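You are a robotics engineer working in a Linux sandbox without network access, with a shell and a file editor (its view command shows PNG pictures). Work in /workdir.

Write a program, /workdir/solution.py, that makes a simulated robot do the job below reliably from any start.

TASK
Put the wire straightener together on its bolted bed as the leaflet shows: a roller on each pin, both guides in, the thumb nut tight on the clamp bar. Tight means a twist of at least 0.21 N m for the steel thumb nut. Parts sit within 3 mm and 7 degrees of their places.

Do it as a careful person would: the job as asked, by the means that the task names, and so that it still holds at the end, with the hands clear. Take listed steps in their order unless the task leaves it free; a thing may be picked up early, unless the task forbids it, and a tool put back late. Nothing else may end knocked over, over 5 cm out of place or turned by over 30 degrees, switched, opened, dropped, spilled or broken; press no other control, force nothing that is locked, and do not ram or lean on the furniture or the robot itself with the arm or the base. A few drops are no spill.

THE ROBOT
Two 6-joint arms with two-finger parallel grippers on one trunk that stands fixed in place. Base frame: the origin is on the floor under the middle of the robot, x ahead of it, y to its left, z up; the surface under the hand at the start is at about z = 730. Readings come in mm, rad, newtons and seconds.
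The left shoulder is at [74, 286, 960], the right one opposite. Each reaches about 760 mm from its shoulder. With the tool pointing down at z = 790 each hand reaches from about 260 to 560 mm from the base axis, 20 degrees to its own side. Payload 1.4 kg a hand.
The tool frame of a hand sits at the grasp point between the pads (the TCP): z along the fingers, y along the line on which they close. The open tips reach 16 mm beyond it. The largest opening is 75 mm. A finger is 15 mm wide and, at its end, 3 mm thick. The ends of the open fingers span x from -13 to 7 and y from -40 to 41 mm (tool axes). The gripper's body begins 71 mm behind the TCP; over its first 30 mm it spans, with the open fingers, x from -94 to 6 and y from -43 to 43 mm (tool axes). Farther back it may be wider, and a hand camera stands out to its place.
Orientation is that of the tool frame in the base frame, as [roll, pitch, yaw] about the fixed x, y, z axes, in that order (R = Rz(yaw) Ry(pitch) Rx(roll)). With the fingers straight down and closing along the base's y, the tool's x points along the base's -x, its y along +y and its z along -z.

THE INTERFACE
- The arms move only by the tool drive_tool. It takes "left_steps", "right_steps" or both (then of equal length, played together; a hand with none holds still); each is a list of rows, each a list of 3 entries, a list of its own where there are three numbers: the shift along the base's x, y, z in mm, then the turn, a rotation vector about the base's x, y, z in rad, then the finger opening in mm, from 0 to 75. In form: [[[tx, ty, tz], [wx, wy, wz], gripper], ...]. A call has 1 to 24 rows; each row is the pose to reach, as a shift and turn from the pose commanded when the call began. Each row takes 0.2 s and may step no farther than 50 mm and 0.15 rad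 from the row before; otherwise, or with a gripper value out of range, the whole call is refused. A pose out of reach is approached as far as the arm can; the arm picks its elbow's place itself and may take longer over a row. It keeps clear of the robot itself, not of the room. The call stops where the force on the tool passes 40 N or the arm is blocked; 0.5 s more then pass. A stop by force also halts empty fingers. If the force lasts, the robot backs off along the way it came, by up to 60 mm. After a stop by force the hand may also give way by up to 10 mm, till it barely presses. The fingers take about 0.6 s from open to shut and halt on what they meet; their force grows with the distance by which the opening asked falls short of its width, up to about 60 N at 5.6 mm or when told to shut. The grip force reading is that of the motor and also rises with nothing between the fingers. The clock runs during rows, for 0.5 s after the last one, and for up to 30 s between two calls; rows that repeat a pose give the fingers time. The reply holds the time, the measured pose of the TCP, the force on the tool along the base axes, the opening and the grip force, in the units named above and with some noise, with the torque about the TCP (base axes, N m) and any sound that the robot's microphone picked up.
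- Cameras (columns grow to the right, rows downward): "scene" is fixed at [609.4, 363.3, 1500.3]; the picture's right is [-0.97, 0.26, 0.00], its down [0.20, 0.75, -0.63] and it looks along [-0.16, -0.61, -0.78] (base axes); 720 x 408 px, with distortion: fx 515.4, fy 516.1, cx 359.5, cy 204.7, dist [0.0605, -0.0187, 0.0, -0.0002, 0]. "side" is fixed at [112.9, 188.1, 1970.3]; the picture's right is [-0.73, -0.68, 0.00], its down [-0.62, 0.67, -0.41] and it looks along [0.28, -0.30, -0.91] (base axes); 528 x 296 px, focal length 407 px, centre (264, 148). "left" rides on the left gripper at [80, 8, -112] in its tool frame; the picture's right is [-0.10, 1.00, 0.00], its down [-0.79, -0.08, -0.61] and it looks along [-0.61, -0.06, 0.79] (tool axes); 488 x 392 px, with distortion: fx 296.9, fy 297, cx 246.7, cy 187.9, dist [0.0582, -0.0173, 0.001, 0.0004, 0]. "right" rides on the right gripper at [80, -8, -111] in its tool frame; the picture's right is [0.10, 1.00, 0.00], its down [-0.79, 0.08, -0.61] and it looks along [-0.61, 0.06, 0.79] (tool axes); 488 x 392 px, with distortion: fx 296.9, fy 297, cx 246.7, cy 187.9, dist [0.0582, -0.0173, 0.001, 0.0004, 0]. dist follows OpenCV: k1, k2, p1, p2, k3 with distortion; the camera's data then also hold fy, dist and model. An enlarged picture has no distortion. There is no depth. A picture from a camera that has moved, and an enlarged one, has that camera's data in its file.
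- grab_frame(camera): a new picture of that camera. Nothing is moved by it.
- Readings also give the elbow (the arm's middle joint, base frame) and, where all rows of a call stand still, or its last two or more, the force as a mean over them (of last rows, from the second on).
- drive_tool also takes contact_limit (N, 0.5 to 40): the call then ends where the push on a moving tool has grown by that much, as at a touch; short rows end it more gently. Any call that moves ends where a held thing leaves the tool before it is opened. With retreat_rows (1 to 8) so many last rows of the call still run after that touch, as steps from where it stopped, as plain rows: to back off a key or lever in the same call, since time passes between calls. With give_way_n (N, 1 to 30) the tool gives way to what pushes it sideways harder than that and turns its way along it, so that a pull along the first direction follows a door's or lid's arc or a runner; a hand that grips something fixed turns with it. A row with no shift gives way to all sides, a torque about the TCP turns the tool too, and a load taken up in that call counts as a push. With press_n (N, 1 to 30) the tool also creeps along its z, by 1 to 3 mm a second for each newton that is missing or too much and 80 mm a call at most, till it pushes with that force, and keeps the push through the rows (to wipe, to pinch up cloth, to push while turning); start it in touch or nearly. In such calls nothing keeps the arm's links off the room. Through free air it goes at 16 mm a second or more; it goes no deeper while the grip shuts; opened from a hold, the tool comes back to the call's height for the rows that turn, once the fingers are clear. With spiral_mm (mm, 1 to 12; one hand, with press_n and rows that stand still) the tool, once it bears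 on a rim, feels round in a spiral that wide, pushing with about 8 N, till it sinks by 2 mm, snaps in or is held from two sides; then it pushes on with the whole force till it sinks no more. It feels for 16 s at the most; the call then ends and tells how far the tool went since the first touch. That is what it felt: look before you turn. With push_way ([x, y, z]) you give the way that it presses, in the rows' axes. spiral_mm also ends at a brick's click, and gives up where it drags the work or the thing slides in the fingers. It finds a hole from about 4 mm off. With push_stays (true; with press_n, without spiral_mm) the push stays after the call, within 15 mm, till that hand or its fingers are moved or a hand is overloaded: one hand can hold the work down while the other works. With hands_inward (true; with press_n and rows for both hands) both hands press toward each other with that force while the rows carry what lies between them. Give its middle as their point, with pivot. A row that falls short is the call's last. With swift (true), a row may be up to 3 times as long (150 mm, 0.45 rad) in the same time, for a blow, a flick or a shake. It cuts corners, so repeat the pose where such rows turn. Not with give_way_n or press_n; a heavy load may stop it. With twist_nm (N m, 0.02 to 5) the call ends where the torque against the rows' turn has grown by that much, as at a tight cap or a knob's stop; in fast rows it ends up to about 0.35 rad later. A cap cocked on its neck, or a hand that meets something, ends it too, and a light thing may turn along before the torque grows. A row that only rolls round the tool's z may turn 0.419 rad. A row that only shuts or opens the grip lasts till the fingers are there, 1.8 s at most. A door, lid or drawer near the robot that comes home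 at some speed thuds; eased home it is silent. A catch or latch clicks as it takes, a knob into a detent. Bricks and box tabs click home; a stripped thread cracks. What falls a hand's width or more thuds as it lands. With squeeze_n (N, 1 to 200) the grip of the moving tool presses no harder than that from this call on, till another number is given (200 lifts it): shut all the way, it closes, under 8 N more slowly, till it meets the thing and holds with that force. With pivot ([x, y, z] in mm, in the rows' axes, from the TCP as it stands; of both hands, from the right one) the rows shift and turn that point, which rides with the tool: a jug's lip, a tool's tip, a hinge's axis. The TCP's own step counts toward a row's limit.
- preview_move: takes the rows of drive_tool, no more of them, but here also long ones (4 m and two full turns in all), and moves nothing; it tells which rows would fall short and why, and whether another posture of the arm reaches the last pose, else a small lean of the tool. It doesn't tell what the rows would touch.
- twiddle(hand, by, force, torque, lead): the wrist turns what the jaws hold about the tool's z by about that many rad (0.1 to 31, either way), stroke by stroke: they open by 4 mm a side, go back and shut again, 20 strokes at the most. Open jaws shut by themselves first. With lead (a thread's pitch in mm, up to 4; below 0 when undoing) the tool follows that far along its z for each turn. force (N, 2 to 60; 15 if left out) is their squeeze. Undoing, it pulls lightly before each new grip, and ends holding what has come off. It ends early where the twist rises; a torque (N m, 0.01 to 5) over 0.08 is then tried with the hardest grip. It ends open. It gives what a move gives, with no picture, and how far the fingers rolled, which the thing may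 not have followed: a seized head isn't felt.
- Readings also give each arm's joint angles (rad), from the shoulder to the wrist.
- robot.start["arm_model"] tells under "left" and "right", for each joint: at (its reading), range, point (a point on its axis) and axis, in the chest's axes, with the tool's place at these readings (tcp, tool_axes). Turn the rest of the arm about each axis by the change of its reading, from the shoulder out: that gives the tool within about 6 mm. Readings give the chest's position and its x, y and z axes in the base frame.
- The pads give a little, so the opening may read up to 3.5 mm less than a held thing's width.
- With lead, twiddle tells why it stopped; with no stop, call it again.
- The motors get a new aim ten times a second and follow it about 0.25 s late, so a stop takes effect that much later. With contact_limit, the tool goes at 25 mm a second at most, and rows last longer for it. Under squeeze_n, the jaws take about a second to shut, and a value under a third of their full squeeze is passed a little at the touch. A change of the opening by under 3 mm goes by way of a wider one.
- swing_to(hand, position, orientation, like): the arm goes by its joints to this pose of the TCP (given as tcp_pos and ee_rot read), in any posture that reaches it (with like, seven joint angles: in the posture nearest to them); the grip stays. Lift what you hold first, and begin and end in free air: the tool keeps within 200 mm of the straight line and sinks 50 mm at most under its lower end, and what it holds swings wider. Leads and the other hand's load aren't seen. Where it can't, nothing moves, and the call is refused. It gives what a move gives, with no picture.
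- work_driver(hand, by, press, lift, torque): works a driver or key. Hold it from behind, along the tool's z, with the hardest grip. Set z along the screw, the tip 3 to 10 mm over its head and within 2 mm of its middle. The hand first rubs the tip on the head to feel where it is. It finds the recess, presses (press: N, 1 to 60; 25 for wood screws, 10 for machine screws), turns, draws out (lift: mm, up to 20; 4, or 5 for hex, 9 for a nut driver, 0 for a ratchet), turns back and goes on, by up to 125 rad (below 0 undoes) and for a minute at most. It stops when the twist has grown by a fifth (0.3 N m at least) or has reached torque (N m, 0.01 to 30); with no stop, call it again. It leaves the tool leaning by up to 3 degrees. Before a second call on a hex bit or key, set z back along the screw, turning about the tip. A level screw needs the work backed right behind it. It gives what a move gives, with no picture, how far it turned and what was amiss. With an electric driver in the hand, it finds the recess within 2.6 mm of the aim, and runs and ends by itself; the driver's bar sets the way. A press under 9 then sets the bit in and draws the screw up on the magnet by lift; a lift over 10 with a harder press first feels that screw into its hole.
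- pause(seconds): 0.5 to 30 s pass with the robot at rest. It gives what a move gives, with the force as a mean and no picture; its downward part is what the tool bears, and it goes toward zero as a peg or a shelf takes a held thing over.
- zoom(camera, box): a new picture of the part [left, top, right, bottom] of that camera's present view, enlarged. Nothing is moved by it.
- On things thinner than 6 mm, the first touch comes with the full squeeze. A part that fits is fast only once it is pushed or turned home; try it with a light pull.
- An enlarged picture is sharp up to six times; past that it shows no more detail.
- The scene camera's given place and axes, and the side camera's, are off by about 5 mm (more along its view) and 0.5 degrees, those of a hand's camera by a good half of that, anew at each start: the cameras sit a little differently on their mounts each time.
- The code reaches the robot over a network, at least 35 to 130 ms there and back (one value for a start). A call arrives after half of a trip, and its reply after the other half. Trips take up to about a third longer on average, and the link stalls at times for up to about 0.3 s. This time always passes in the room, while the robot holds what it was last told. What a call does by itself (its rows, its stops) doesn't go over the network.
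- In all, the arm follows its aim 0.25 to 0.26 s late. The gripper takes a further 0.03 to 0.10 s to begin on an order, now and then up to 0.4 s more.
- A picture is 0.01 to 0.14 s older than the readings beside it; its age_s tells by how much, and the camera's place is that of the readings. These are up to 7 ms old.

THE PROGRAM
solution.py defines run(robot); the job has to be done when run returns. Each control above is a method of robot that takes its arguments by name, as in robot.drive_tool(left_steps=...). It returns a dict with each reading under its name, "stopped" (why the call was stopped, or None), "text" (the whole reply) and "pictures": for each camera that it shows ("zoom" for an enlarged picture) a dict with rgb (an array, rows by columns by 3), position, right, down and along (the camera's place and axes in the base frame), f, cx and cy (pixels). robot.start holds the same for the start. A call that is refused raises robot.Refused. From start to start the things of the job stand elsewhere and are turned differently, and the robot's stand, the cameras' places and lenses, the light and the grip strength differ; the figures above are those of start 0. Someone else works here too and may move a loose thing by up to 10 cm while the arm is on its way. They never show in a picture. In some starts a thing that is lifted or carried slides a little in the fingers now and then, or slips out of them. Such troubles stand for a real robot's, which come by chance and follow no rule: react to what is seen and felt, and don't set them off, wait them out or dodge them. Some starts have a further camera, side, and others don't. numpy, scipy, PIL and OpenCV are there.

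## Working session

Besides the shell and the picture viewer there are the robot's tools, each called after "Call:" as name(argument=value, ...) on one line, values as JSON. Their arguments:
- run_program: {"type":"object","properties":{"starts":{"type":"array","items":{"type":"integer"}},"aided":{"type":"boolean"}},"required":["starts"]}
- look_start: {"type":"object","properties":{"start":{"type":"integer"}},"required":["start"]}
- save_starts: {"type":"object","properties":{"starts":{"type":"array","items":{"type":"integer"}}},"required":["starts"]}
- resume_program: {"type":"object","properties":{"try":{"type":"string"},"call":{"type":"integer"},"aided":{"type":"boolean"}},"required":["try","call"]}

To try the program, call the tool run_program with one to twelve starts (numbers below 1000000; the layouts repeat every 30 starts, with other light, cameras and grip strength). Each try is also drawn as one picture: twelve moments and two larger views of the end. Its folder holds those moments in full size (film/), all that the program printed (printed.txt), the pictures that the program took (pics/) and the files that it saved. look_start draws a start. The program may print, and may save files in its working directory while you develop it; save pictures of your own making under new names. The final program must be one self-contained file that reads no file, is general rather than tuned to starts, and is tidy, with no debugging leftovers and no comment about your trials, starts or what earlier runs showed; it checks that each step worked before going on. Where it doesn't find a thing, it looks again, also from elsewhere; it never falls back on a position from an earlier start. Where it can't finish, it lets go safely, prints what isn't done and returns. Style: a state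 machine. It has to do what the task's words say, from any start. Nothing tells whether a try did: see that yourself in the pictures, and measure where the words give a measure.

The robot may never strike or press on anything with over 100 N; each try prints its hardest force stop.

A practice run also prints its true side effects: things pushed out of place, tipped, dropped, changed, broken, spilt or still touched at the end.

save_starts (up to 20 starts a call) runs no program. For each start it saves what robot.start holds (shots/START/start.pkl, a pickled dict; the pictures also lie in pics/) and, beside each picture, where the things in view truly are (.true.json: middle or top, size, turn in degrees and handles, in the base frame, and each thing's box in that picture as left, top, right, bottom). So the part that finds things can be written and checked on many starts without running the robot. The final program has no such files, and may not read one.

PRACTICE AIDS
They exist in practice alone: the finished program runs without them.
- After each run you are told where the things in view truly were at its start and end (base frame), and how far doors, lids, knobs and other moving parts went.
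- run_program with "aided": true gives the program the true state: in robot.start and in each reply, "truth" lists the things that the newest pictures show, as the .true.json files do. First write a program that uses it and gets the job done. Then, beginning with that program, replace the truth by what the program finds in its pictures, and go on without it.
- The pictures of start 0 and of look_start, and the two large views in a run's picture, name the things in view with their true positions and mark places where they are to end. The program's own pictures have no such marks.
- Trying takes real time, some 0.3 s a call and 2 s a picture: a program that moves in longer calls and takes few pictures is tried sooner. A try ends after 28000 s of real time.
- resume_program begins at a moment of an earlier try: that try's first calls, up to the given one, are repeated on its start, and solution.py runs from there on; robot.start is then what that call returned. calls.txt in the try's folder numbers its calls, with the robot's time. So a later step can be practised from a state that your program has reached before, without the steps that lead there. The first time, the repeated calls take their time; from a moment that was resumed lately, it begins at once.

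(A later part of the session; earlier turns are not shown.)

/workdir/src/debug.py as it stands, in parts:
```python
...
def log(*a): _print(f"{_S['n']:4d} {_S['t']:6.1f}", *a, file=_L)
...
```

```bash
cd /workdir; cut -c1-210 runs/019_start0/log.txt | grep -v -E "^ +[0-9]+ +[0-9.]+   (glide|travel)" | sed -n 1,150p
```

```text
   0    0.0 LOCATE cpu 0
   2    0.0 SURVEY cpu 1
  10    7.1   loose rac -82,-173 0.77; blo -127,-82 0.78; pin -6,-175 0.71; pin -44,-174 0.68; pin -82,-173 0.68; pin -120,-172 0.70; pin -158,-171 0.67; rol -195,115 0.83; bar 73,-160 0.81; rol -221,-128 0.80;
  10    7.1 CHOOSE cpu 11
  10    7.1   PLAN slide block left cost 4.3 width 44 pick (-131.6 -71.7 27.9 yaw 112 lean 30.0) place (2.8 11.5 45.8 yaw 90 lean 30.0) seat
  10    7.1 APPROACH cpu 11
  12   22.1   camera pic 13 wide True sup 0.66 shown 0.98 [1.1 14.8 -6.2 | 1.2 4.2 1.8] sd [1.0 1.1 1.5 | 0.2 0.3 0.2]
  14   25.1   camera pic 15 wide True sup 0.64 shown 0.98 [-1.4 -0.9 0.8 | 0.1 -0.0 -0.3] sd [0.6 1.5 0.9 | 0.2 0.2 0.2]
  16   29.9   camera pic 17 wide True sup 0.67 shown 0.86 [-0.6 -2.6 0.6 | 0.5 0.7 0.0] sd [0.9 0.5 0.9 | 0.2 0.2 0.1]
  18   33.7   camera pic 19 wide True sup 0.68 shown 0.84 [-1.3 0.4 -2.0 | -0.1 -0.1 -0.2] sd [0.8 1.3 0.9 | 0.2 0.2 0.2]
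  20   37.6   camera pic 21 wide True sup 0.65 shown 0.86 [0.6 0.6 -1.5 | -0.2 0.8 -0.1] sd [0.9 0.7 0.9 | 0.1 0.2 0.2]
  22   41.2   locate slide block pic 23 score 0.71 [-0.4 -0.9 1.5 | 0.3 0.5 -0.0] (-127.6 -83.3 9.5 yaw -68 lean 0.5)
  22   41.2    truth [-127.   -86.7    8. ] yaw -67 tilt 0
  22   41.2 GRASP cpu 13
  24   43.3   locate slide block pic 25 score 0.68 [0.6 -0.8 -0.8 | -0.1 -0.1 0.1] (-127.0 -84.1 8.7 yaw -68 lean 0.4)
  27   47.9   fingers 0 -> 44.1 59.8 N, hand moved [0.2 0.1 -0.0 | -0.1 -0.1 0.1]
  28   49.8 CARRY cpu 13
  30   52.4   camera pic 31 wide False sup 0.62 shown 0.35 [-2.0 1.8 -0.3 | 0.4 -0.3 0.3] sd [0.6 0.4 0.6 | 0.2 0.2 0.1]
  30   52.4 INSERT cpu 13
  31   52.4   HOLD block pic 32 sups 0.68 0.36 0.68 0.70 change [-0.9 0.2 0.5 | 0.3 -0.0 -0.1] off plan [-1.5 0.2 -0.6 | -0.5 0.1 0.1]
  33   54.9   camera pic 34 wide False sup 0.63 shown 0.37 [0.6 0.1 0.4 | -0.0 0.2 0.1] sd [0.4 0.3 0.4 | 0.2 0.1 0.1]
  37   60.0   camera pic 38 wide False sup 0.65 shown 0.41 [0.2 -1.0 1.6 | -0.2 0.0 -0.1] sd [0.4 0.2 0.3 | 0.1 0.1 0.1]
  37   60.0   DEPTH block try 0 aim [0. 0.] seen -0.1 [ 0.6 -0.8] kin 1.6 truth [ 3.6 -5.1 34. ] yaw -90 tilt 0
  38   62.0 INSERT cpu 14
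  39   62.0   HOLD block pic 40 sups 0.68 0.67 0.49 0.68 change [0.1 0.1 -0.2 | -0.1 0.1 0.1] off plan [-1.4 0.2 -0.8 | -0.6 0.2 0.2]
  41   63.5   camera pic 42 wide False sup 0.64 shown 0.38 [-1.0 -1.5 -1.0 | 0.0 -0.0 -0.3] sd [0.4 0.3 0.4 | 0.2 0.1 0.1]
  45   68.6   camera pic 46 wide False sup 0.67 shown 0.41 [0.6 0.2 1.2 | -0.2 0.2 0.1] sd [0.4 0.2 0.3 | 0.1 0.1 0.1]
  45   68.6   DEPTH block try 1 aim [-0.8  0.4] seen 3.7 [0.4 1.7] kin 4.9 truth [ 3.6 -3.1 30. ] yaw -90 tilt 0
  45   68.6 LOWER_BLOCK cpu 14
  46   71.4 RELEASE cpu 14
  47   72.4   fingers 50.012350747092114 -> 50.0 0.1 N, hand moved [1.3 -0.8 1.5 | -0.6 -0.2 -0.3]
  49   75.1 CHECK cpu 14
  50   75.1   camera pic 51 wide False sup 0.64 shown 0.47 [0.4 -0.1 0.1 | 0.1 0.2 0.1] sd [0.5 0.3 0.4 | 0.1 0.1 0.1]
  51   75.1   SEAT block pic 52 sup 0.69 shown 0.89 [0.2 2.8 5.0 | 5.4 0.2 -0.1] False truth [ 3.6 -3.1 22. ] yaw -90 tilt 5
  51   75.1 SHOVE cpu 14
  54   79.2   camera pic 55 wide False sup 0.65 shown 0.48 [1.1 0.2 1.5 | -0.2 -0.1 0.1] sd [0.4 0.2 0.3 | 0.1 0.1 0.1]
  57   84.2   fingers 0 -> 44.2 17.6 N, hand moved [0.2 -0.4 -0.0 | 0.0 0.4 0.3]
  59   86.9   fingers 50.0 -> 50.0 0.2 N, hand moved [-1.1 -0.2 0.3 | 0.3 0.2 0.3]
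  61   89.5 CHECK cpu 15
  62   89.5   camera pic 63 wide False sup 0.62 shown 0.54 [-0.8 0.2 -2.1 | 0.3 -0.0 0.0] sd [0.6 0.3 0.5 | 0.1 0.2 0.1]
  63   89.5   SEAT block pic 64 sup 0.67 shown 1.00 [-0.2 1.9 5.1 | 5.8 0.0 0.2] False truth [ 3.6 -3.1 22. ] yaw -90 tilt 5
  63   89.5 SHOVE cpu 15
  66   93.3   camera pic 67 wide False sup 0.65 shown 0.49 [-0.3 -1.5 1.1 | -0.1 -0.0 -0.1] sd [0.4 0.2 0.3 | 0.1 0.1 0.1]
  69   98.6   fingers 0 -> 44.5 17.1 N, hand moved [-1.5 0.3 -0.6 | 0.0 0.6 -0.0]
  71  101.2   fingers 50.0 -> 50.5 0.1 N, hand moved [1.3 -1.6 0.2 | -0.0 -0.3 0.0]
  73  103.8 CHECK cpu 15
  74  103.8   camera pic 75 wide False sup 0.63 shown 0.49 [0.7 2.3 -1.8 | 0.2 -0.1 0.2] sd [0.6 0.3 0.5 | 0.1 0.2 0.1]
  75  103.8   SEAT block pic 76 sup 0.67 shown 1.00 [-0.2 1.3 5.0 | 5.4 0.1 -0.0] False truth [ 2.6 -4.1 22. ] yaw -90 tilt 5
  75  103.8 SHOVE cpu 15
  78  107.6   camera pic 79 wide False sup 0.65 shown 0.48 [1.0 0.6 1.2 | -0.1 0.0 0.2] sd [0.4 0.2 0.3 | 0.1 0.1 0.1]
  81  112.9   fingers 0 -> 44.2 19.1 N, hand moved [-1.1 -0.5 -0.1 | -0.2 0.2 -0.1]
  83  116.0   fingers 50.0 -> 49.6 0.2 N, hand moved [0.0 -3.3 0.3 | -0.5 -0.1 0.0]
  85  118.6 CHECK cpu 16
  86  118.6   camera pic 87 wide False sup 0.63 shown 0.53 [-1.7 -1.2 -2.1 | 0.2 -0.1 -0.3] sd [0.6 0.3 0.5 | 0.1 0.2 0.1]
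  87  118.6   SEAT block pic 88 sup 0.67 shown 0.90 [0.3 1.2 1.0 | 0.4 0.2 -0.2] True truth [ 3.6 -4.1 18. ] yaw -90 tilt 0
  87  118.6 CHOOSE cpu 16
  87  118.6   PLAN clamp bar right cost 1.8 width 22 pick (70.4 -162.6 20.6 yaw -136 lean 30.0) place (34.5 -0.0 48.7 yaw 180 lean 30.0) seat
  87  118.6 APPROACH cpu 16
  91  129.4   camera pic 92 wide True sup 0.66 shown 0.83 [-10.0 7.8 6.4 | 4.7 0.1 -3.5] sd [1.0 1.2 1.3 | 0.2 0.2 0.2]
  93  133.0   camera pic 94 wide True sup 0.65 shown 0.80 [0.1 -3.0 -4.1 | 0.7 -0.4 -0.2] sd [0.9 0.5 0.9 | 0.2 0.2 0.1]
  95  137.7   camera pic 96 wide True sup 0.64 shown 0.93 [-0.9 0.3 -3.0 | 0.3 -0.0 0.0] sd [0.6 1.5 0.9 | 0.2 0.2 0.2]
  97  141.2   camera pic 98 wide True sup 0.67 shown 0.87 [-1.7 -1.3 -2.2 | 0.1 -0.3 -0.4] sd [1.0 0.7 1.0 | 0.2 0.3 0.1]
  99  145.2   camera pic 100 wide True sup 0.67 shown 0.72 [-0.6 -1.3 -0.7 | -0.1 0.2 0.6] sd [0.9 1.1 1.1 | 0.1 0.2 0.2]
 101  148.7   locate clamp bar pic 102 score 0.77 [-1.2 0.6 0.0 | -0.6 0.4 0.4] (71.7 -159.6 6.0 yaw 134 lean 0.7)
 101  148.7    truth [  74.3 -163.8    6. ] yaw -46 tilt 0
 101  148.7 GRASP cpu 18
 103  151.1   locate clamp bar pic 104 score 0.76 [1.3 0.6 -1.5 | -0.1 -0.7 -0.3] (73.1 -158.9 4.5 yaw 134 lean 0.9)
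 106  155.3   fingers 0 -> 20.9 59.8 N, hand moved [0.1 -0.3 -0.4 | -0.1 0.0 -0.2]
 107  157.1 CARRY cpu 18
 109  160.3   camera pic 110 wide False sup 0.64 shown 0.29 [-1.8 -0.5 -2.2 | -0.1 0.0 0.0] sd [0.5 0.6 0.5 | 0.1 0.2 0.1]
 109  160.3 INSERT cpu 19
 110  160.3   HOLD bar pic 111 sups 0.74 0.74 0.47 0.49 change [0.0 0.1 -0.9 | -1.0 0.3 0.2] off plan [0.6 0.1 -0.7 | -0.2 0.6 -0.0]
 112  162.0   camera pic 113 wide False sup 0.60 shown 0.27 [0.4 -0.1 0.4 | 0.0 0.2 -0.2] sd [0.7 0.6 0.7 | 0.1 0.3 0.1]
 116  167.4   camera pic 117 wide False sup 0.65 shown 0.28 [-0.3 -0.0 0.2 | -0.0 -0.3 -0.0] sd [0.2 0.5 0.4 | 0.1 0.1 0.1]
 116  167.4   DEPTH bar try 0 aim [0. 0.] seen 6.8 [0.  0.1] kin 7.0 truth [38.6 -4.  51. ] yaw -90 tilt 1
 116  167.4 LOWER_BAR cpu 19
 118  170.3   camera pic 119 wide False sup 0.70 shown 0.32 [-0.2 -0.6 0.6 | 0.1 -0.3 0.3] sd [0.1 0.2 0.2 | 0.1 0.1 0.1]
 118  170.3   DEPTH bar try 0 aim [0. 0.] seen 25.5 [ 0.6 -0.3] kin 26.2 truth [39.6 -5.  32. ] yaw -90 tilt 1
 119  171.9 RELEASE cpu 19
 120  173.1   fingers 27.709461060512524 -> 27.8 0.0 N, hand moved [2.3 1.3 0.9 | 0.3 -0.5 0.0]
 122  176.1 CHECK cpu 19
 123  176.1   camera pic 124 wide False sup 0.61 shown 0.25 [-0.4 -0.7 -1.4 | -0.1 0.1 0.0] sd [0.7 0.5 0.7 | 0.1 0.3 0.1]
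 124  176.1   SEAT bar pic 125 sup 0.71 shown 0.95 [-1.1 0.0 1.7 | -0.9 1.7 0.9] True truth [39.6 -4.  32. ] yaw -89 tilt 0
 124  176.1 CHOOSE cpu 19
 124  176.1   PLAN thumb nut right cost 1.1 width 29 pick (79.4 -247.3 22.1 yaw 180 lean 30.0) place (35.0 -1.8 72.3 yaw -150 lean 30.0) seat
 124  176.1 APPROACH cpu 19
 126  179.9   locate thumb nut pic 127 score 0.02 [13.5 -13.5 -0.3 | 0.0 0.0 -0.0] (96.5 -260.8 7.0 yaw 0 lean 0.0)
 126  179.9   SETBACK Setback in APPROACH: the thumb nut is not where it was truth [  95.3 -166.7    7. ] yaw 153 tilt 0
 126  179.9    truth [  95.3 -166.7    7. ] yaw 153 tilt 0
 126  179.9 RECOVER cpu 20
 127  181.2   fingers 37.06472720160309 -> 37.0 0.1 N, hand moved [0.2 0.5 0.3 | 0.1 0.0 0.2]
 129  183.4 SURVEY cpu 20
 136  187.7   loose rac -82,-173 0.77; pin -6,-175 0.71; pin -44,-174 0.68; pin -82,-173 0.67; pin -120,-172 0.70; pin -158,-171 0.68; rol -195,115 0.83; rol -221,-128 0.80; rol -91,-275 0.79; rol -70,-339 0.79
 136  187.7 CHOOSE cpu 28
 136  187.7   PLAN thumb nut right cost 1.1 width 29 pick (91.1 -165.0 21.6 yaw -160 lean 30.0) place (35.0 -1.8 72.3 yaw -149 lean 29.9) seat
 136  187.7 APPROACH cpu 28
 138  200.7   locate thumb nut pic 139 score 0.74 [-1.3 0.2 -1.4 | 0.1 0.2 -0.0] (93.2 -163.6 5.4 yaw -1 lean 0.2)
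 138  200.7    truth [  95.3 -166.7    7. ] yaw 153 tilt 0
 138  200.7 GRASP cpu 28
 140  203.0   locate thumb nut pic 141 score 0.73 [0.1 0.6 -0.6 | -0.0 -0.1 0.0] (93.3 -163.0 4.8 yaw -1 lean 0.1)
 143  207.7   fingers 0 -> 28.2 60.2 N, hand moved [0.1 -0.1 -1.3 | -0.0 0.1 -0.1]
 144  209.5 CARRY cpu 28
 146  212.5   camera pic 147 wide False sup 0.64 shown 0.39 [-1.3 -1.7 -0.3 | -0.0 -0.2 -0.2] sd [0.6 0.4 0.5 | 0.1 0.2 0.1]
 146  212.5 INSERT cpu 28
 147  212.5   HOLD nut pic 148 sups 0.69 0.69 0.15 0.14 change [-0.3 0.0 -1.4 | -0.0 0.6 0.1] off plan [0.3 0.0 0.3 | 0.4 0.6 0.1]
 149  214.3   camera pic 150 wide False sup 0.64 shown 0.42 [-0.3 0.9 0.1 | -0.1 -0.1 -0.0] sd [0.5 0.3 0.5 | 0.1 0.2 0.1]
 153  220.2   camera pic 154 wide False sup 0.66 shown 0.40 [0.9 -0.3 0.9 | 0.0 0.0 0.1] sd [0.4 0.3 0.4 | 0.1 0.2 0.1]
 153  220.2   DEPTH nut try 0 aim [0. 0.] seen 6.3 [-0.5 -0.6] kin 7.2 truth [38.6 -4.  53. ] yaw -166 tilt 0
 153  220.2 THREAD cpu 29
 155  225.7   NUT 0..-70 z 51.0 Mz 0.07 [0.8 0.1 1.1 | 0.0 -0.3 0.8] gap 28.2 truth [38.6 -4.  53. ] yaw 126 tilt 0
 155  225.7 RELEASE cpu 29
 156  226.9   fingers 35.09420160499985 -> 35.4 0.1 N, hand moved [0.6 1.0 -2.0 | -0.1 0.0 -0.5]
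 158  229.3 CHECK cpu 29
 159  229.3   camera pic 160 wide False sup 0.59 shown 0.23 [-0.8 -3.9 -1.4 | 1.0 -0.1 1.1] sd [0.5 0.5 0.5 | 0.1 0.2 0.1]
 160  229.3   SEAT nut pic 161 sup 0.71 shown 1.00 [-0.5 -1.9 7.5 | 0.8 -0.6 -0.0] True truth [38.6 -4.  53. ] yaw 125 tilt 0
 160  229.3 CHOOSE cpu 29
 160  229.3 TIGHTEN cpu 29
 163  236.1   camera pic 164 wide False sup 0.66 shown 0.30 [1.8 -1.0 0.7 | -0.0 0.4 -0.2] sd [0.6 0.4 0.4 | 0.1 0.2 0.1]
 165  237.9   camera pic 166 wide False sup 0.67 shown 0.42 [-0.4 1.9 -0.7 | -0.1 0.2 0.1] sd [0.4 0.2 0.3 | 0.1 0.1 0.1]
 166  237.9   fit NUT pic 167 sup 0.77 shown 1.00 [-0.1 -0.5 -0.5 | -0.4 0.2 0.0] sd [0.0 0.2 0.1 | 0.1 0.1 1.0]
 167  239.9   fingers 0 -> 28.3 46.4 N, hand moved [0.1 1.1 2.5 | 0.4 -0.1 0.2]
 168  244.9   NUT 50..-50 z 52.5 Mz 0.06 [0.8 -1.2 1.8 | -0.6 -0.0 0.7] gap 28.3 truth [38.6 -4.  52. ] yaw 26 tilt 0
 169  246.1   fingers 41 -> 41.1 0.0 N, hand moved [-0.4 0.1 -1.9 | 0.2 0.1 -0.6]
 171  252.3   fingers 0 -> 28.5 47.9 N, hand moved [-2.2 0.5 -0.4 | 0.2 0.7 0.2]
 172  257.4   NUT 50..-50 z 52.1 Mz 0.10 [-1.9 -0.1 1.0 | -0.4 0.3 1.3] gap 28.5 truth [38.6 -4.  52. ] yaw -72 tilt 0
 173  258.6   fingers 41 -> 40.6 0.1 N, hand moved [0.1 1.2 -1.2 | 0.5 -0.0 -0.9]
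 175  265.0   fingers 0 -> 28.6 46.8 N, hand moved [-0.2 -0.1 0.0 | 0.0 0.0 -0.0]
 176  270.0   NUT 50..-50 z 51.8 Mz 0.10 [-1.3 0.3 0.3 | -0.5 0.3 1.0] gap 28.6 truth [38.6 -4.  52. ] yaw -171 tilt 0
 177  271.3   fingers 41 -> 40.7 0.0 N, hand moved [0.9 0.9 0.2 | 0.4 -0.2 -0.7]
 179  276.1   camera pic 180 wide False sup 0.70 shown 0.42 [0.5 -0.5 1.0 | 0.1 -0.3 -0.1] sd [0.4 0.2 0.3 | 0.1 0.1 0.1]
 180  276.1   fit NUT pic 181 sup 0.74 shown 1.00 [0.1 -0.9 0.2 | -0.4 0.1 0.0] sd [0.0 0.2 0.1 | 0.1 0.1 1.0]
 181  277.9   fingers 0 -> 28.6 46.2 N, hand moved [-0.0 0.2 0.3 | -0.0 0.2 0.1]
 182  282.9   NUT 50..-50 z 51.6 Mz 0.06 [-2.1 -0.4 1.3 | -0.5 0.5 0.8] gap 28.5 truth [38.6 -4.  51. ] yaw 90 tilt 0
 183  283.9   fingers 41 -> 41.3 0.1 N, hand moved [1.0 1.0 -1.3 | 0.4 -0.2 -0.5]
 185  290.3   fingers 0 -> 28.4 47.9 N, hand moved [0.1 0.4 0.1 | 0.2 -0.2 0.2]
 186  295.3   NUT 50..-50 z 51.3 Mz 0.12 [-0.9 -0.4 0.6 | -0.6 0.4 0.8] gap 28.6 truth [38.6 -4.  51. ] yaw -8 tilt 0
 187  296.6   fingers 41 -> 41.5 0.2 N, hand moved [1.3 1.8 -1.2 | 0.3 -0.2 -0.3]
 189  302.8   fingers 0 -> 28.9 47.8 N, hand moved [-0.0 -0.1 0.1 | 0.1 -0.0 0.3]
 190  307.8   NUT 50..-50 z 51.0 Mz 0.07 [-0.5 -0.5 0.5 | -0.6 0.3 0.5] gap 28.8 truth [38.6 -4.  51. ] yaw -107 tilt 0
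 191  309.0   fingers 41 -> 40.9 0.0 N, hand moved [-0.7 0.6 -1.8 | 0.0 0.1 -0.1]
 193  313.8   camera pic 194 wide False sup 0.68 shown 0.43 [-0.5 0.2 0.0 | 0.1 0.0 -0.0] sd [0.4 0.2 0.3 | 0.1 0.1 0.1]
 194  313.8   fit NUT pic 195 sup 0.74 shown 1.00 [-0.1 -0.9 0.0 | -0.2 0.1 0.0] sd [0.0 0.2 0.1 | 0.1 0.1 1.0]
 195  315.6   fingers 0 -> 28.9 45.8 N, hand moved [0.8 0.2 0.2 | 0.1 -0.3 0.1]
 196  320.6   NUT 50..-50 z 50.6 Mz 0.09 [-0.7 -0.3 -0.2 | -0.2 0.6 0.8] gap 28.8 truth [38.6 -4.  50. ] yaw 153 tilt 0
 197  321.9   fingers 41 -> 40.3 0.0 N, hand moved [0.0 0.3 0.2 | 0.2 -0.3 -0.4]
 199  328.3   fingers 0 -> 27.9 47.9 N, hand moved [-1.6 0.4 -0.0 | 0.0 0.5 0.5]
 200  333.3   NUT 50..-50 z 50.3 Mz 0.12 [-3.0 0.5 0.2 | -0.6 1.0 0.6] gap 28.0 truth [38.6 -4.  50. ] yaw 55 tilt 0
 201  334.5   fingers 41 -> 41.2 0.0 N, hand moved [0.0 0.2 -1.5 | 0.2 -0.3 -0.1]
 203  340.9   fingers 0 -> 28.9 46.2 N, hand moved [-1.2 0.2 -0.5 | 0.1 0.3 0.2]
 204  345.9   NUT 50..-50 z 49.9 Mz 0.03 [-1.2 -0.8 0.4 | -0.6 0.2 0.4] gap 28.6 truth [38.6 -4.  50. ] yaw -44 tilt 0
```

```bash
cd /workdir; cat > src/lg.sh <<'E'
#!/bin/bash
# brief log: lg.sh RUN [from] [to]
awk -v a=${2:-0} -v b=${3:-99999} '$1>=a && $1<=b' /workdir/runs/$1/log.txt | grep -E "PLAN|SETBACK|DEPTH|SEAT|STOPPED|TEXT|loose|locate|Error|line |END|SHOVE|SEARCH" | sed -E 's/ +/ /g' | cut -c1-${W:-170}
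E
chmod +x src/lg.sh; grep NUT runs/019_start0/log.txt | tail -12 | cut -c1-170;  W=260 src/lg.sh 019_start0 280; echo; src/lg.sh 019_start7 0 190
```

```text
 258  482.8   NUT 50..25 z 46.3 Mz 0.08 [0.2 0.8 0.8 | -0.1 -0.0 0.8] gap 28.9 truth [38.6 -4.  46. ] yaw 24 tilt 0
 259  484.8   NUT 25..0 z 46.2 Mz 0.07 [-0.1 0.6 0.6 | -0.2 -0.1 0.4] gap 28.9 truth [38.6 -4.  46. ] yaw -2 tilt 0
 260  486.8   NUT 0..-25 z 46.1 Mz 0.07 [-0.6 0.0 0.7 | -0.3 0.3 0.6] gap 28.9 truth [38.6 -4.  46. ] yaw -26 tilt 0
 261  488.8   NUT -25..-50 z 46.0 Mz 0.08 [-1.4 0.2 0.9 | -0.6 0.8 0.9] gap 28.9 truth [38.6 -4.  46. ] yaw -51 tilt 0
 265  494.9   fit NUT pic 266 sup 0.75 shown 1.00 [-0.2 -1.1 0.0 | -0.2 -0.1 0.0] sd [0.0 0.2 0.1 | 0.1 0.1 1.0]
 267  498.8   NUT 50..25 z 46.0 Mz 0.09 [-0.7 0.7 0.7 | 0.0 -0.1 0.5] gap 28.5 truth [38.6 -4.  46. ] yaw -75 tilt 0
 268  500.9   NUT 25..0 z 45.9 Mz 0.02 [-0.7 0.6 1.1 | -0.2 0.0 0.2] gap 28.5 truth [38.6 -4.  46. ] yaw -100 tilt 0
 269  502.9   NUT 0..-25 z 45.8 Mz 0.07 [-1.3 -0.4 0.8 | -0.6 0.3 0.6] gap 28.5 truth [38.6 -4.  46. ] yaw -125 tilt 0
 270  504.9   NUT -25..-50 z 45.7 Mz 0.10 [-1.6 -0.3 1.4 | -0.8 0.3 1.1] gap 28.5 truth [38.6 -4.  46. ] yaw -150 tilt 0
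 274  510.9   fit NUT pic 275 sup 0.72 shown 1.00 [-0.2 -1.5 0.0 | -0.4 0.3 0.0] sd [0.0 0.2 0.1 | 0.1 0.1 1.0]
 276  514.6   NUT 50..25 z 45.6 Mz 0.19 [0.5 1.4 -0.3 | 0.1 -0.5 1.2] gap 28.5 truth [38.6 -4.  45. ] yaw -173 tilt 0
 277  516.6   NUT 25..0 z 45.5 Mz 0.59 [2.1 1.3 0.5 | -0.5 -1.3 3.2] gap 28.3 truth [38.6 -4.  45. ] yaw 169 tilt 0
 280 520.8 PLAN thumb nut right cost 0.0 width 30 pick (33.5 -2.6 59.7 yaw -150 lean 40.0) place (33.5 -2.6 59.7 yaw -150 lean 40.0) seat
 280 520.8 PLAN pin right cost 0.6 width 10 pick (-160.7 -172.2 57.0 yaw -160 lean 25.0) place (-9.4 24.5 57.4 yaw -149 lean 25.3) seat
 282 526.8 locate pin pic 283 score 0.45 [2.9 -1.3 -1.3 | 0.4 -0.4 0.4] (-155.4 -172.6 31.2 yaw 89 lean 0.3)
 284 528.4 locate pin pic 285 score 0.45 [-0.2 0.6 -0.8 | 0.3 -0.2 0.4] (-155.6 -172.0 30.4 yaw 90 lean 0.6)
 298 546.7 DEPTH pin try 0 aim [0. 0.] seen 6.3 [1.1 0.4] kin 7.1 truth [-6.5 21.8 41. ] yaw -80 tilt 0
 304 552.8 SEAT pin pic 305 sup 0.62 shown 0.67 [1.8 1.0 -0.8 | 1.0 -1.1 -0.0] True truth [-6.5 21.8 31. ] yaw -80 tilt 0
 304 552.8 PLAN pin right cost 0.3 width 10 pick (-121.8 -172.6 57.1 yaw -160 lean 20.0) place (-8.6 -27.3 57.4 yaw -149 lean 20.2) seat
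 306 558.9 locate pin pic 307 score 0.43 [2.1 -1.0 -1.9 | 0.5 0.1 -0.0] (-118.2 -173.0 30.7 yaw 89 lean 0.2)
 308 560.6 locate pin pic 309 score 0.42 [-0.0 -0.0 -0.6 | 0.4 -0.5 -0.1] (-118.2 -173.0 30.1 yaw 89 lean 0.5)
 322 578.6 DEPTH pin try 0 aim [0. 0.] seen 7.5 [0.5 0.5] kin 7.5 truth [ -6.3 -30.2 40. ] yaw -79 tilt 0
 328 584.7 SEAT pin pic 329 sup 0.59 shown 0.69 [1.2 0.7 -0.1 | 0.3 -0.3 -0.0] True truth [ -5.3 -30.2 31. ] yaw -79 tilt 0
 328 584.7 PLAN pin right cost 0.2 width 10 pick (-7.9 -174.8 57.0 yaw -170 lean 20.0) place (-37.8 -1.0 57.4 yaw -149 lean 19.8) seat
 330 589.9 locate pin pic 331 score 0.46 [1.1 -1.4 -1.5 | 0.6 0.4 -0.2] (-5.1 -175.9 31.1 yaw 89 lean 0.1)
 332 591.4 locate pin pic 333 score 0.47 [0.0 -0.7 -1.2 | -0.2 0.4 0.2] (-5.1 -176.6 29.9 yaw 89 lean 0.5)
 346 609.5 DEPTH pin try 0 aim [0. 0.] seen 7.1 [1. 0.3] kin 7.5 truth [-35.4 -4.3 41. ] yaw -70 tilt 1
 352 615.6 SEAT pin pic 353 sup 0.50 shown 0.67 [1.1 0.9 -0.9 | -0.4 1.0 -0.0] True truth [-35.4 -4.3 31. ] yaw -69 tilt 0
 352 615.6 PLAN pin right cost 0.1 width 10 pick (-45.1 -173.9 56.9 yaw -170 lean 15.0) place (-37.0 -52.6 57.3 yaw -149 lean 14.9) seat
 354 621.0 locate pin pic 355 score 0.55 [1.5 -1.8 -1.9 | 0.3 0.8 -1.7] (-42.8 -175.6 30.8 yaw 87 lean 0.7)
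 356 622.4 locate pin pic 357 score 0.55 [-0.6 0.1 -0.9 | 0.0 0.7 -0.7] (-43.4 -175.6 29.9 yaw 86 lean 1.4)
 370 640.3 DEPTH pin try 0 aim [0. 0.] seen 7.9 [1.1 0.5] kin 8.0 truth [-35.2 -57.3 40. ] yaw -67 tilt 1
 376 646.6 SEAT pin pic 377 sup 0.53 shown 0.63 [0.2 0.4 -2.6 | -5.8 7.8 -0.0] False truth [-35.2 -56.3 31. ] yaw -67 tilt 0
 376 646.6 PLAN pin right cost 0.3 width 14 pick (-37.1 -51.9 53.0 yaw -160 lean 15.0) place (-40.5 -54.8 57.1 yaw -161 lean 24.4) seat
 378 651.6 locate pin pic 379 score 0.49 [-1.6 -1.5 1.6 | 0.8 2.0 -2.2] (-37.9 -53.1 30.0 yaw -3 lean 11.0)
 380 653.1 locate pin pic 381 score 0.49 [-2.0 -0.5 -0.5 | 0.0 0.5 -0.3] (-40.0 -53.7 29.5 yaw -3 lean 11.5)
 394 670.8 DEPTH pin try 0 aim [0. 0.] seen -2.1 [1.9 0.6] kin -0.0 truth [-34.2 -56.3 47. ] yaw -62 tilt 10
 397 674.6 PLAN pin right cost 1.1 width 9 pick (-32.1 -50.4 60.4 yaw -160 lean 8.5) place (-36.0 -54.1 65.1 yaw 103 lean 3.0) seat
 406 687.5 DEPTH pin try 0 aim [0. 0.] seen 2.5 [0.7 0.1] kin 3.8 truth [-34.2 -58.3 46. ] yaw -162 tilt 12
 409 691.1 PLAN pin right cost 4.2 width 9 pick (-34.1 -51.2 54.9 yaw -163 lean 48.8) place (-36.2 -53.1 59.2 yaw 100 lean 37.3) seat
 418 701.7 DEPTH pin try 0 aim [0. 0.] seen 5.8 [0.9 0.2] kin 6.0 truth [-39.3 -39.3 48. ] yaw -165 tilt 51
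 424 707.6 SEAT pin pic 425 sup 0.62 shown 0.92 [-0.3 -0.5 15.0 | 0.1 -1.5 -0.0] False truth [-37.3 -35.3 31. ] yaw -166 tilt 90
 424 707.6 PLAN pin right cost 0.1 width 10 pick (-37.5 -52.9 70.3 yaw -150 lean 15.0) place (-36.5 -52.4 57.3 yaw -150 lean 13.7) seat
 427 718.1 locate pin pic 428 score 0.17 [12.8 14.1 -3.9 | 0.3 0.3 1.9] (-24.0 -38.3 42.1 yaw 2 lean 1.3)
 427 718.1 SETBACK Setback in APPROACH: the pin is not where it was truth [-37.3 -35.3 31. ] yaw -166 tilt 90
 437 725.9 loose rac -82,-173 0.78; pin -82,-173 0.66; rol -195,115 0.83; rol -221,-128 0.80; rol -91,-275 0.79; rol -70,-339 0.78; rol -204,-361 0.77; gui -270,-263 0.74; gui 75,74 0.61; pin~ -39,-32 0.73;
 437 725.9 PLAN pin right cost 0.3 width 10 pick (-83.0 -173.0 57.0 yaw -170 lean 15.0) place (-37.0 -52.7 57.3 yaw -139 lean 15.1) seat
 439 748.8 locate pin pic 440 score 0.46 [1.4 -1.2 -2.0 | 0.2 0.8 -1.3] (-80.8 -174.1 30.8 yaw 87 lean 0.9)
 441 750.4 locate pin pic 442 score 0.46 [-0.4 0.6 -0.3 | -0.1 0.7 0.1] (-81.2 -173.5 30.5 yaw 88 lean 1.6)
 456 770.0 DEPTH pin try 0 aim [0. 0.] seen 0.0 [-4.9 -7.8] kin 1.4 truth [-40.1 -64.3 47. ] yaw -58 tilt 2
 464 779.0 DEPTH pin try 1 aim [1. 1.] seen -10.2 [14.8 5. ] kin -6.1 truth [-22.2 -51.2 56. ] yaw -58 tilt 3
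 472 787.4 DEPTH pin try 2 aim [0. 0.] seen 7.5 [-0.1 -0.3] kin 8.2 truth [-35.2 -56.3 38. ] yaw -58 tilt 0
 478 793.4 SEAT pin pic 479 sup 0.50 shown 0.66 [-0.5 -0.9 -1.3 | -7.5 6.6 0.0] False truth [-35.2 -56.3 31. ] yaw -58 tilt 0
 478 793.4 PLAN pin right cost 0.8 width 15 pick (-37.4 -53.5 54.3 yaw -120 lean 15.0) place (-40.8 -54.5 57.1 yaw -139 lean 24.9) seat
 480 797.1 locate pin pic 481 score 0.44 [-1.4 -2.8 1.2 | -5.0 -0.1 4.0] (-38.4 -55.7 30.9 yaw 3 lean 14.1)
 482 798.8 locate pin pic 483 score 0.48 [0.0 -0.4 -1.3 | -2.1 0.2 1.2] (-38.3 -56.1 29.6 yaw 4 lean 16.2)
 492 812.1 PLAN pin right cost 1.3 width 9 pick (-36.7 -51.4 50.1 yaw -117 lean 9.2) place (-36.6 -52.9 54.1 yaw -92 lean 7.1) seat
 501 823.4 DEPTH pin try 0 aim [0. 0.] seen 7.5 [ 0.1 -0.1] kin 7.8 truth [-35.2 -56.3 38. ] yaw -34 tilt 1
 507 829.2 SEAT pin pic 508 sup 0.61 shown 0.69 [-0.4 -0.5 -0.5 | -3.1 -0.1 0.0] True truth [-36.2 -56.3 31. ] yaw -34 tilt 0
 507 829.2 SETBACK Setback in CHOOSE: no pin can be brought to its place truth [-36.2 -56.3 31. ] yaw -34 tilt 0
 517 840.2 loose rac -82,-173 0.78; rol -195,115 0.83; rol -221,-128 0.80; rol -70,-339 0.79; rol -91,-275 0.79; rol -204,-361 0.77; gui -270,-263 0.74; gui 75,74 0.61; pin~ -29,-29 0.63;
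 517 840.2 SETBACK Setback in CHOOSE: no pin can be brought to its place truth [-36.2 -56.3 31. ] yaw -34 tilt 0
 523 840.2 loose rac -82,-173 0.78; rol -195,115 0.83; rol -221,-128 0.80; rol -91,-275 0.79; rol -70,-339 0.78; rol -204,-361 0.77; gui -270,-263 0.74; gui 75,74 0.60; pin~ -29,-29 0.63;
 523 840.2 SETBACK Setback in CHOOSE: no pin can be brought to its place truth [-36.2 -56.3 31. ] yaw -34 tilt 0
 529 840.2 loose rac -82,-173 0.78; rol -195,115 0.83; rol -221,-128 0.80; rol -70,-339 0.79; rol -91,-275 0.79; rol -204,-361 0.77; gui -270,-263 0.73; gui 75,74 0.60; pin~ -29,-28 0.63;
 529 840.2 SETBACK Setback in CHOOSE: no pin can be brought to its place truth [-36.2 -56.3 31. ] yaw -34 tilt 0
 535 840.2 loose rac -82,-173 0.78; rol -195,115 0.83; rol -221,-128 0.80; rol -91,-275 0.79; rol -70,-339 0.79; rol -204,-361 0.77; gui -270,-263 0.73; gui 75,74 0.60; pin~ -29,-29 0.64;
 535 840.2 SETBACK Setback in CHOOSE: no pin can be brought to its place truth [-36.2 -56.3 31. ] yaw -34 tilt 0
 535 840.2 END cpu 160

 12 6.0 loose rac -64,-185 0.72; blo 86,173 0.74; ree -131,314 0.74; ree -30,314 0.67; pin 11,-198 0.65; pin -26,-191 0.64; pin -64,-185 0.65; pin -101,-178 0.67; pin -13
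 12 6.0 PLAN slide block left cost 9.4 width 44 pick (81.8 173.8 27.5 yaw 175 lean 35.0) place (-83.8 207.8 27.6 yaw -150 lean 35.0) STOPOVER
 24 43.4 locate slide block pic 25 score 0.61 [-0.3 1.3 -0.3 | 0.3 0.1 0.3] (85.8 174.7 7.7 yaw 175 lean 0.3)
 26 45.5 locate slide block pic 27 score 0.73 [0.7 0.0 -1.1 | -0.1 -0.1 0.0] (86.6 174.7 6.6 yaw 175 lean 0.2)
 37 62.9 PLAN slide block right cost 7.3 width 44 pick (-92.1 203.0 26.7 yaw -150 lean 45.0) place (2.9 -14.0 44.7 yaw -90 lean 45.0) seat
 50 89.2 locate slide block pic 51 score 0.68 [3.6 -4.7 2.9 | -0.2 0.5 -0.4] (-76.4 205.3 10.9 yaw -150 lean 0.6)
 52 91.4 locate slide block pic 53 score 0.74 [0.5 0.9 -0.9 | 0.0 -0.2 -0.0] (-75.9 206.2 10.0 yaw -150 lean 0.4)
 66 114.3 DEPTH block try 0 aim [0. 0.] seen 0.0 [-12.7 0.5] kin 3.1 truth [-0.2 8.5 34. ] yaw -90 tilt 1
 69 118.9 PLAN slide block right cost 0.0 width 45 pick (-97.8 192.8 31.4 yaw -149 lean 58.7) place (-97.8 192.8 31.4 yaw -149 lean 58.7) STOPOVER
 74 129.1 TEXT right hand out of reach, approached as far as the arm can: row 1 (row 1: the arm can't take that pose from this posture; short by 0.0 mm and 0.087 rad)
 76 132.0 PLAN slide block left cost 10.0 width 44 pick (-74.9 206.7 29.3 yaw -150 lean 5.0) place (-169.8 180.9 27.3 yaw -105 lean 5.4) STOPOVER
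 80 143.0 locate slide block pic 81 score 0.72 [-0.3 0.9 -3.8 | 0.1 -0.1 1.1] (-76.1 207.1 6.2 yaw -149 lean 0.3)
 82 144.9 locate slide block pic 83 score 0.69 [-0.7 0.2 -0.6 | 0.0 -0.1 0.1] (-76.9 207.3 5.6 yaw -149 lean 0.2)
 93 162.6 PLAN slide block left cost 8.7 width 44 pick (-166.4 193.5 26.7 yaw 75 lean 45.0) place (2.8 14.0 44.7 yaw 90 lean 45.0) seat
 96 172.2 locate slide block pic 97 score 0.68 [-1.8 1.1 -1.7 | 0.6 0.5 -0.0] (-171.8 181.1 6.3 yaw -105 lean 0.8)
 98 174.2 locate slide block pic 99 score 0.72 [-0.3 -1.5 -0.7 | -0.2 0.3 -0.1] (-172.1 179.7 5.6 yaw -105 lean 0.9)
 113 192.9 DEPTH block try 0 aim [0. 0.] seen 0.2 [-1.8 -1.7] kin 2.5 truth [-0.2 8.5 34. ] yaw -90 tilt 1
 121 201.4 DEPTH block try 1 aim [0.9 0.8] seen 0.1 [ 2.6 -1.5] kin 2.6 truth [ 3.8 8.4 34. ] yaw -90 tilt 1
 124 205.6 PLAN slide block left cost 4.6 width 45 pick (-166.5 199.5 31.4 yaw 77 lean 61.5) place (2.7 20.7 51.7 yaw 91 lean 61.6) seat
 133 215.2 DEPTH block try 0 aim [0. 0.] seen 7.7 [-0.2 -0.2] kin 8.0 truth [ 1.8 11.5 39. ] yaw -90 tilt 15
 139 221.3 SEAT block pic 140 sup 0.72 shown 0.59 [0.0 -6.0 4.1 | -5.4 0.1 0.6] False truth [ 1.7 1.5 22. ] yaw -89 tilt 6
 139 221.3 SHOVE cpu 25
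 151 236.0 SEAT block pic 152 sup 0.70 shown 0.87 [0.3 -5.8 4.6 | -5.5 0.3 0.2] False truth [ 1.7 2.5 22. ] yaw -90 tilt 6
 151 236.0 SHOVE cpu 26
 163 249.6 SEAT block pic 164 sup 0.70 shown 0.86 [0.3 -4.6 4.6 | -5.4 0.3 -0.1] False truth [ 1.7 3.5 22. ] yaw -90 tilt 5
 163 249.6 SHOVE cpu 26
 175 263.6 SEAT block pic 176 sup 0.70 shown 0.82 [0.1 -2.4 4.5 | -5.2 0.3 -0.3] False truth [ 1.8 5.5 22. ] yaw -90 tilt 5
 175 263.6 SHOVE cpu 27
 187 277.9 SEAT block pic 188 sup 0.69 shown 0.82 [-0.1 0.7 4.3 | -5.0 0.4 -0.4] False truth [ 1.8 9.5 22. ] yaw -90 tilt 5
 187 277.9 SHOVE cpu 27
```

```bash
cd /workdir; W=330 src/lg.sh 019_start7 190 250; sed -n '/^  5[2-9] /,/^  76 /p' runs/019_start7/log.txt | cut -c1-200
```

```text
 199 291.8 SEAT block pic 200 sup 0.71 shown 0.83 [0.5 1.5 0.4 | 0.1 0.3 -0.1] True truth [ 1.8 9.5 18. ] yaw -90 tilt 0
 199 291.8 PLAN clamp bar right cost 3.7 width 22 pick (-27.3 -309.2 19.4 yaw -176 lean 45.0) place (26.0 -0.0 47.6 yaw 180 lean 45.0) seat
 202 301.5 locate clamp bar pic 203 score 0.31 [-8.0 -4.2 -1.9 | -0.2 0.7 -0.3] (-23.3 -312.6 4.0 yaw 94 lean 0.8)
 202 301.5 SETBACK Setback in APPROACH: the clamp bar is not where it was truth [ -18.8 -298.4 6. ] yaw -86 tilt 0
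 214 308.6 loose rac -64,-185 0.72; ree -131,314 0.73; ree -30,314 0.67; pin 11,-198 0.65; pin -26,-191 0.64; pin -64,-185 0.65; pin -101,-178 0.67; pin -139,-172 0.67; bar -15,-308 0.78; nut -195,36 0.77; rol -86,-268 0.76; rol 7,-369 0.76; rol -247,-234 0.76; rol -135,-343 0.75; rol -67,-363 0.75; gui -78,43 0.74; gui 73,-248 
 214 308.6 PLAN clamp bar right cost 3.7 width 22 pick (-27.4 -309.2 19.5 yaw -176 lean 45.0) place (26.0 -0.0 47.6 yaw 180 lean 45.0) seat
 216 324.4 locate clamp bar pic 217 score 0.16 [11.9 -3.3 -2.1 | 0.0 -0.0 -0.5] (-3.5 -311.6 3.8 yaw 94 lean 0.1)
 216 324.4 SETBACK Setback in APPROACH: the clamp bar is not where it was truth [ -18.8 -298.4 6. ] yaw -86 tilt 0
 228 331.5 loose rac -64,-185 0.72; ree -131,314 0.74; ree -30,314 0.67; pin 11,-198 0.65; pin -26,-191 0.64; pin -64,-185 0.65; pin -101,-178 0.67; pin -139,-172 0.66; bar -15,-308 0.78; nut -195,36 0.77; rol -86,-268 0.76; rol 7,-369 0.76; rol -247,-234 0.75; rol -135,-343 0.75; rol -67,-363 0.75; gui -78,43 0.74; gui 73,-248 
 228 331.5 PLAN clamp bar right cost 3.7 width 22 pick (-27.4 -309.2 19.5 yaw -176 lean 45.0) place (26.0 -0.0 47.6 yaw 180 lean 45.0) seat
 230 348.0 locate clamp bar pic 231 score 0.14 [12.5 -2.8 -2.2 | -0.0 0.0 -0.4] (-2.9 -311.2 3.7 yaw 94 lean 0.1)
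 230 348.0 SETBACK Setback in APPROACH: the clamp bar is not where it was truth [ -18.8 -298.4 6. ] yaw -86 tilt 0
 242 355.2 loose rac -64,-185 0.72; ree -131,314 0.74; ree -30,314 0.67; pin 11,-198 0.66; pin -26,-191 0.64; pin -64,-185 0.65; pin -101,-178 0.67; pin -139,-172 0.67; bar -15,-308 0.79; nut -195,36 0.77; rol -86,-268 0.76; rol 7,-369 0.76; rol -247,-234 0.75; rol -67,-363 0.75; rol -135,-343 0.74; gui -78,43 0.74; gui 73,-248 
 242 355.2 PLAN clamp bar right cost 3.7 width 22 pick (-27.4 -309.2 19.5 yaw -176 lean 45.0) place (26.0 -0.0 47.6 yaw 180 lean 45.0) seat
 244 371.2 locate clamp bar pic 245 score 0.06 [-7.7 -4.1 -2.2 | -0.3 0.0 -0.4] (-23.1 -312.5 3.7 yaw 94 lean 0.3)
 244 371.2 SETBACK Setback in APPROACH: the clamp bar is not where it was truth [ -18.8 -298.4 6. ] yaw -86 tilt 0
  52   91.4   locate slide block pic 53 score 0.74 [0.5 0.9 -0.9 | 0.0 -0.2 -0.0] (-75.9 206.2 10.0 yaw -150 lean 0.4)
  53   92.8   glide r (-87.9 199.2 36.7 yaw -151 lean 44.5) miss [1.0 0.5 1.6 | 0.0 -0.1 -0.1] F [-4.1 -5.6  0.6] gap 51.9
  54   94.1   glide r (-87.9 199.3 28.8 yaw -151 lean 44.5) miss [-0.9 -1.0 -2.1 | -0.1 0.2 0.2] F [-1.4 -1.2  2.1] gap 51.9
  55   95.3   glide r (-87.9 199.3 28.8 yaw -151 lean 44.5) miss [-0.2 -0.9 -1.1 | -0.2 -0.0 0.1] F [-3.4 -3.5 -0.1] gap 51.9
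  56   96.5   fingers 0 -> 43.8 57.6 N, hand moved [-0.3 -0.1 0.1 | 0.1 0.1 -0.1]
  57   98.2   glide r (-87.9 199.3 95.8 yaw -150 lean 44.6) miss [-8.3 -7.6 -15.8 | -2.0 2.3 0.3] F [ 1.1  0.4 -6.7] gap 43.8
  57   98.2 CARRY cpu 20
  58  102.4   travel r (-14.0 -22.8 95.6 yaw -90 lean 44.7) miss [3.6 -7.0 1.2 | -2.2 -0.9 -1.0] F [-0.2 -0.1 -3.8] gap 43.8
  59  102.4   camera pic 60 wide False sup 0.18 shown 0.42 [-2.4 0.8 -1.0 | -1.1 -1.0 -0.1] sd [0.9 1.0 1.1 | 0.3 0.4 0.2]
  59  102.4   camera pic 60 wide True sup 0.69 shown 0.42 [-11.4 -5.6 -3.6 | -0.5 -0.1 -0.1] sd [0.5 0.3 0.5 | 0.1 0.1 0.1]
  59  102.4 INSERT cpu 21
  60  102.4   HOLD block pic 61 sups 0.68 0.42 0.37 0.29 change [-1.7 0.1 0.3 | -0.0 0.1 -0.5] off plan [-3.0 0.1 -0.0 | 0.2 -0.2 -0.6]
  61  105.3   glide r (3.1 -16.0 63.6 yaw -91 lean 44.8) miss [-24.8 -15.0 -3.1 | -1.1 -0.5 -0.2] F [-2.1 -0.7 -3.4] gap 43.8
  62  105.3   camera pic 63 wide False sup 0.67 shown 0.46 [0.9 1.4 1.0 | 0.0 -0.1 0.1] sd [0.4 0.2 0.3 | 0.1 0.1 0.1]
  63  108.9   glide r (3.1 -16.0 58.6 yaw -91 lean 44.8) miss [-24.3 -13.5 -0.9 | -0.2 -0.2 -0.1] F [-1.9 -0.4 -4.1] gap 43.8
  64  112.3   glide r (3.1 -16.0 53.6 yaw -91 lean 44.8) miss [-24.3 -12.6 -0.1 | -0.1 -0.5 -0.1] F [-3.8 -0.4 -2.9] gap 43.8
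  66  114.3   camera pic 67 wide False sup 0.28 shown 0.48 [2.4 1.8 0.4 | 0.4 -2.4 -0.9] sd [0.4 0.3 0.4 | 0.2 0.1 0.2]
  66  114.3   camera pic 67 wide True sup 0.37 shown 0.44 [13.3 5.9 3.8 | -0.3 0.9 0.1] sd [0.4 0.2 0.3 | 0.1 0.1 0.1]
  66  114.3   DEPTH block try 0 aim [0. 0.] seen 0.0 [-12.7   0.5] kin 3.1 truth [-0.2  8.5 34. ] yaw -90 tilt 1
  67  116.8   glide r (3.1 -16.0 64.6 yaw -91 lean 44.8) miss [-23.4 -10.0 2.4 | 1.1 -1.2 0.6] F [-6.2 -1.5 -3.2] gap 43.8
  67  116.8 INSERT cpu 21
  68  116.8   HOLD block pic 69 sups 0.71 0.80 0.80 0.71 change [4.6 0.4 10.0 | 0.4 14.3 1.2] off plan [1.7 0.5 10.0 | 0.5 14.1 0.6]
  69  118.9   glide r (-26.2 -29.8 115.0 yaw -89 lean 45.8) miss [-2.4 -1.0 -2.9 | -0.4 0.9 0.0] F [ 6.6  1.5 -4.4] gap 43.8
  69  118.9   PLAN slide block right cost 0.0 width 45 pick (-97.8 192.8 31.4 yaw -149 lean 58.7) place (-97.8 192.8 31.4 yaw -149 lean 58.7) STOPOVER
  69  118.9 CARRY cpu 22
  70  123.5   travel r (-97.8 192.8 99.7 yaw -149 lean 58.7) miss [-12.7 -2.7 -11.5 | -1.3 3.2 2.0] F [-2.7 -3.7 -3.1] gap 43.8
  70  123.5 SET_DOWN cpu 22
  71  123.5   HOLD block pic 72 sups 0.79 0.79 0.18 0.80 change [0.7 0.2 -2.0 | -0.6 -0.1 -0.2] off plan [0.7 0.2 -2.0 | -0.6 -0.1 -0.2]
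  72  125.7   glide r (-96.1 193.9 39.1 yaw -150 lean 58.6) miss [-4.0 -0.3 -4.4 | -0.6 1.1 0.7] F [-3.8 -3.7 -1.8] gap 43.8
  74  129.1   TEXT right hand out of reach, approached as far as the arm can: row 1 (row 1: the arm can't take that pose from this posture; short by 0.0 mm and 0.087 rad)
  74  129.1   fingers 50.8 -> 50.8 0.1 N, hand moved [0.2 0.4 0.5 | -0.1 -0.0 0.1]
  75  130.2   glide r (-96.4 196.0 41.7 yaw -150 lean 58.6) miss [7.7 9.5 12.8 | -0.1 0.7 0.6] F [ 0.5  0.1 -2. ] gap 50.8
  76  132.0   glide r (-96.4 196.0 94.4 yaw -150 lean 58.6) miss [7.5 9.0 19.3 | 0.4 0.1 0.3] F [ 3.4  3.7 -1.1] gap 50.8
```

```bash
cd /workdir; python3 src/rec.py 019_start7 203,217,60,67,69,140 0.9 3
```

```text
(no output)
```

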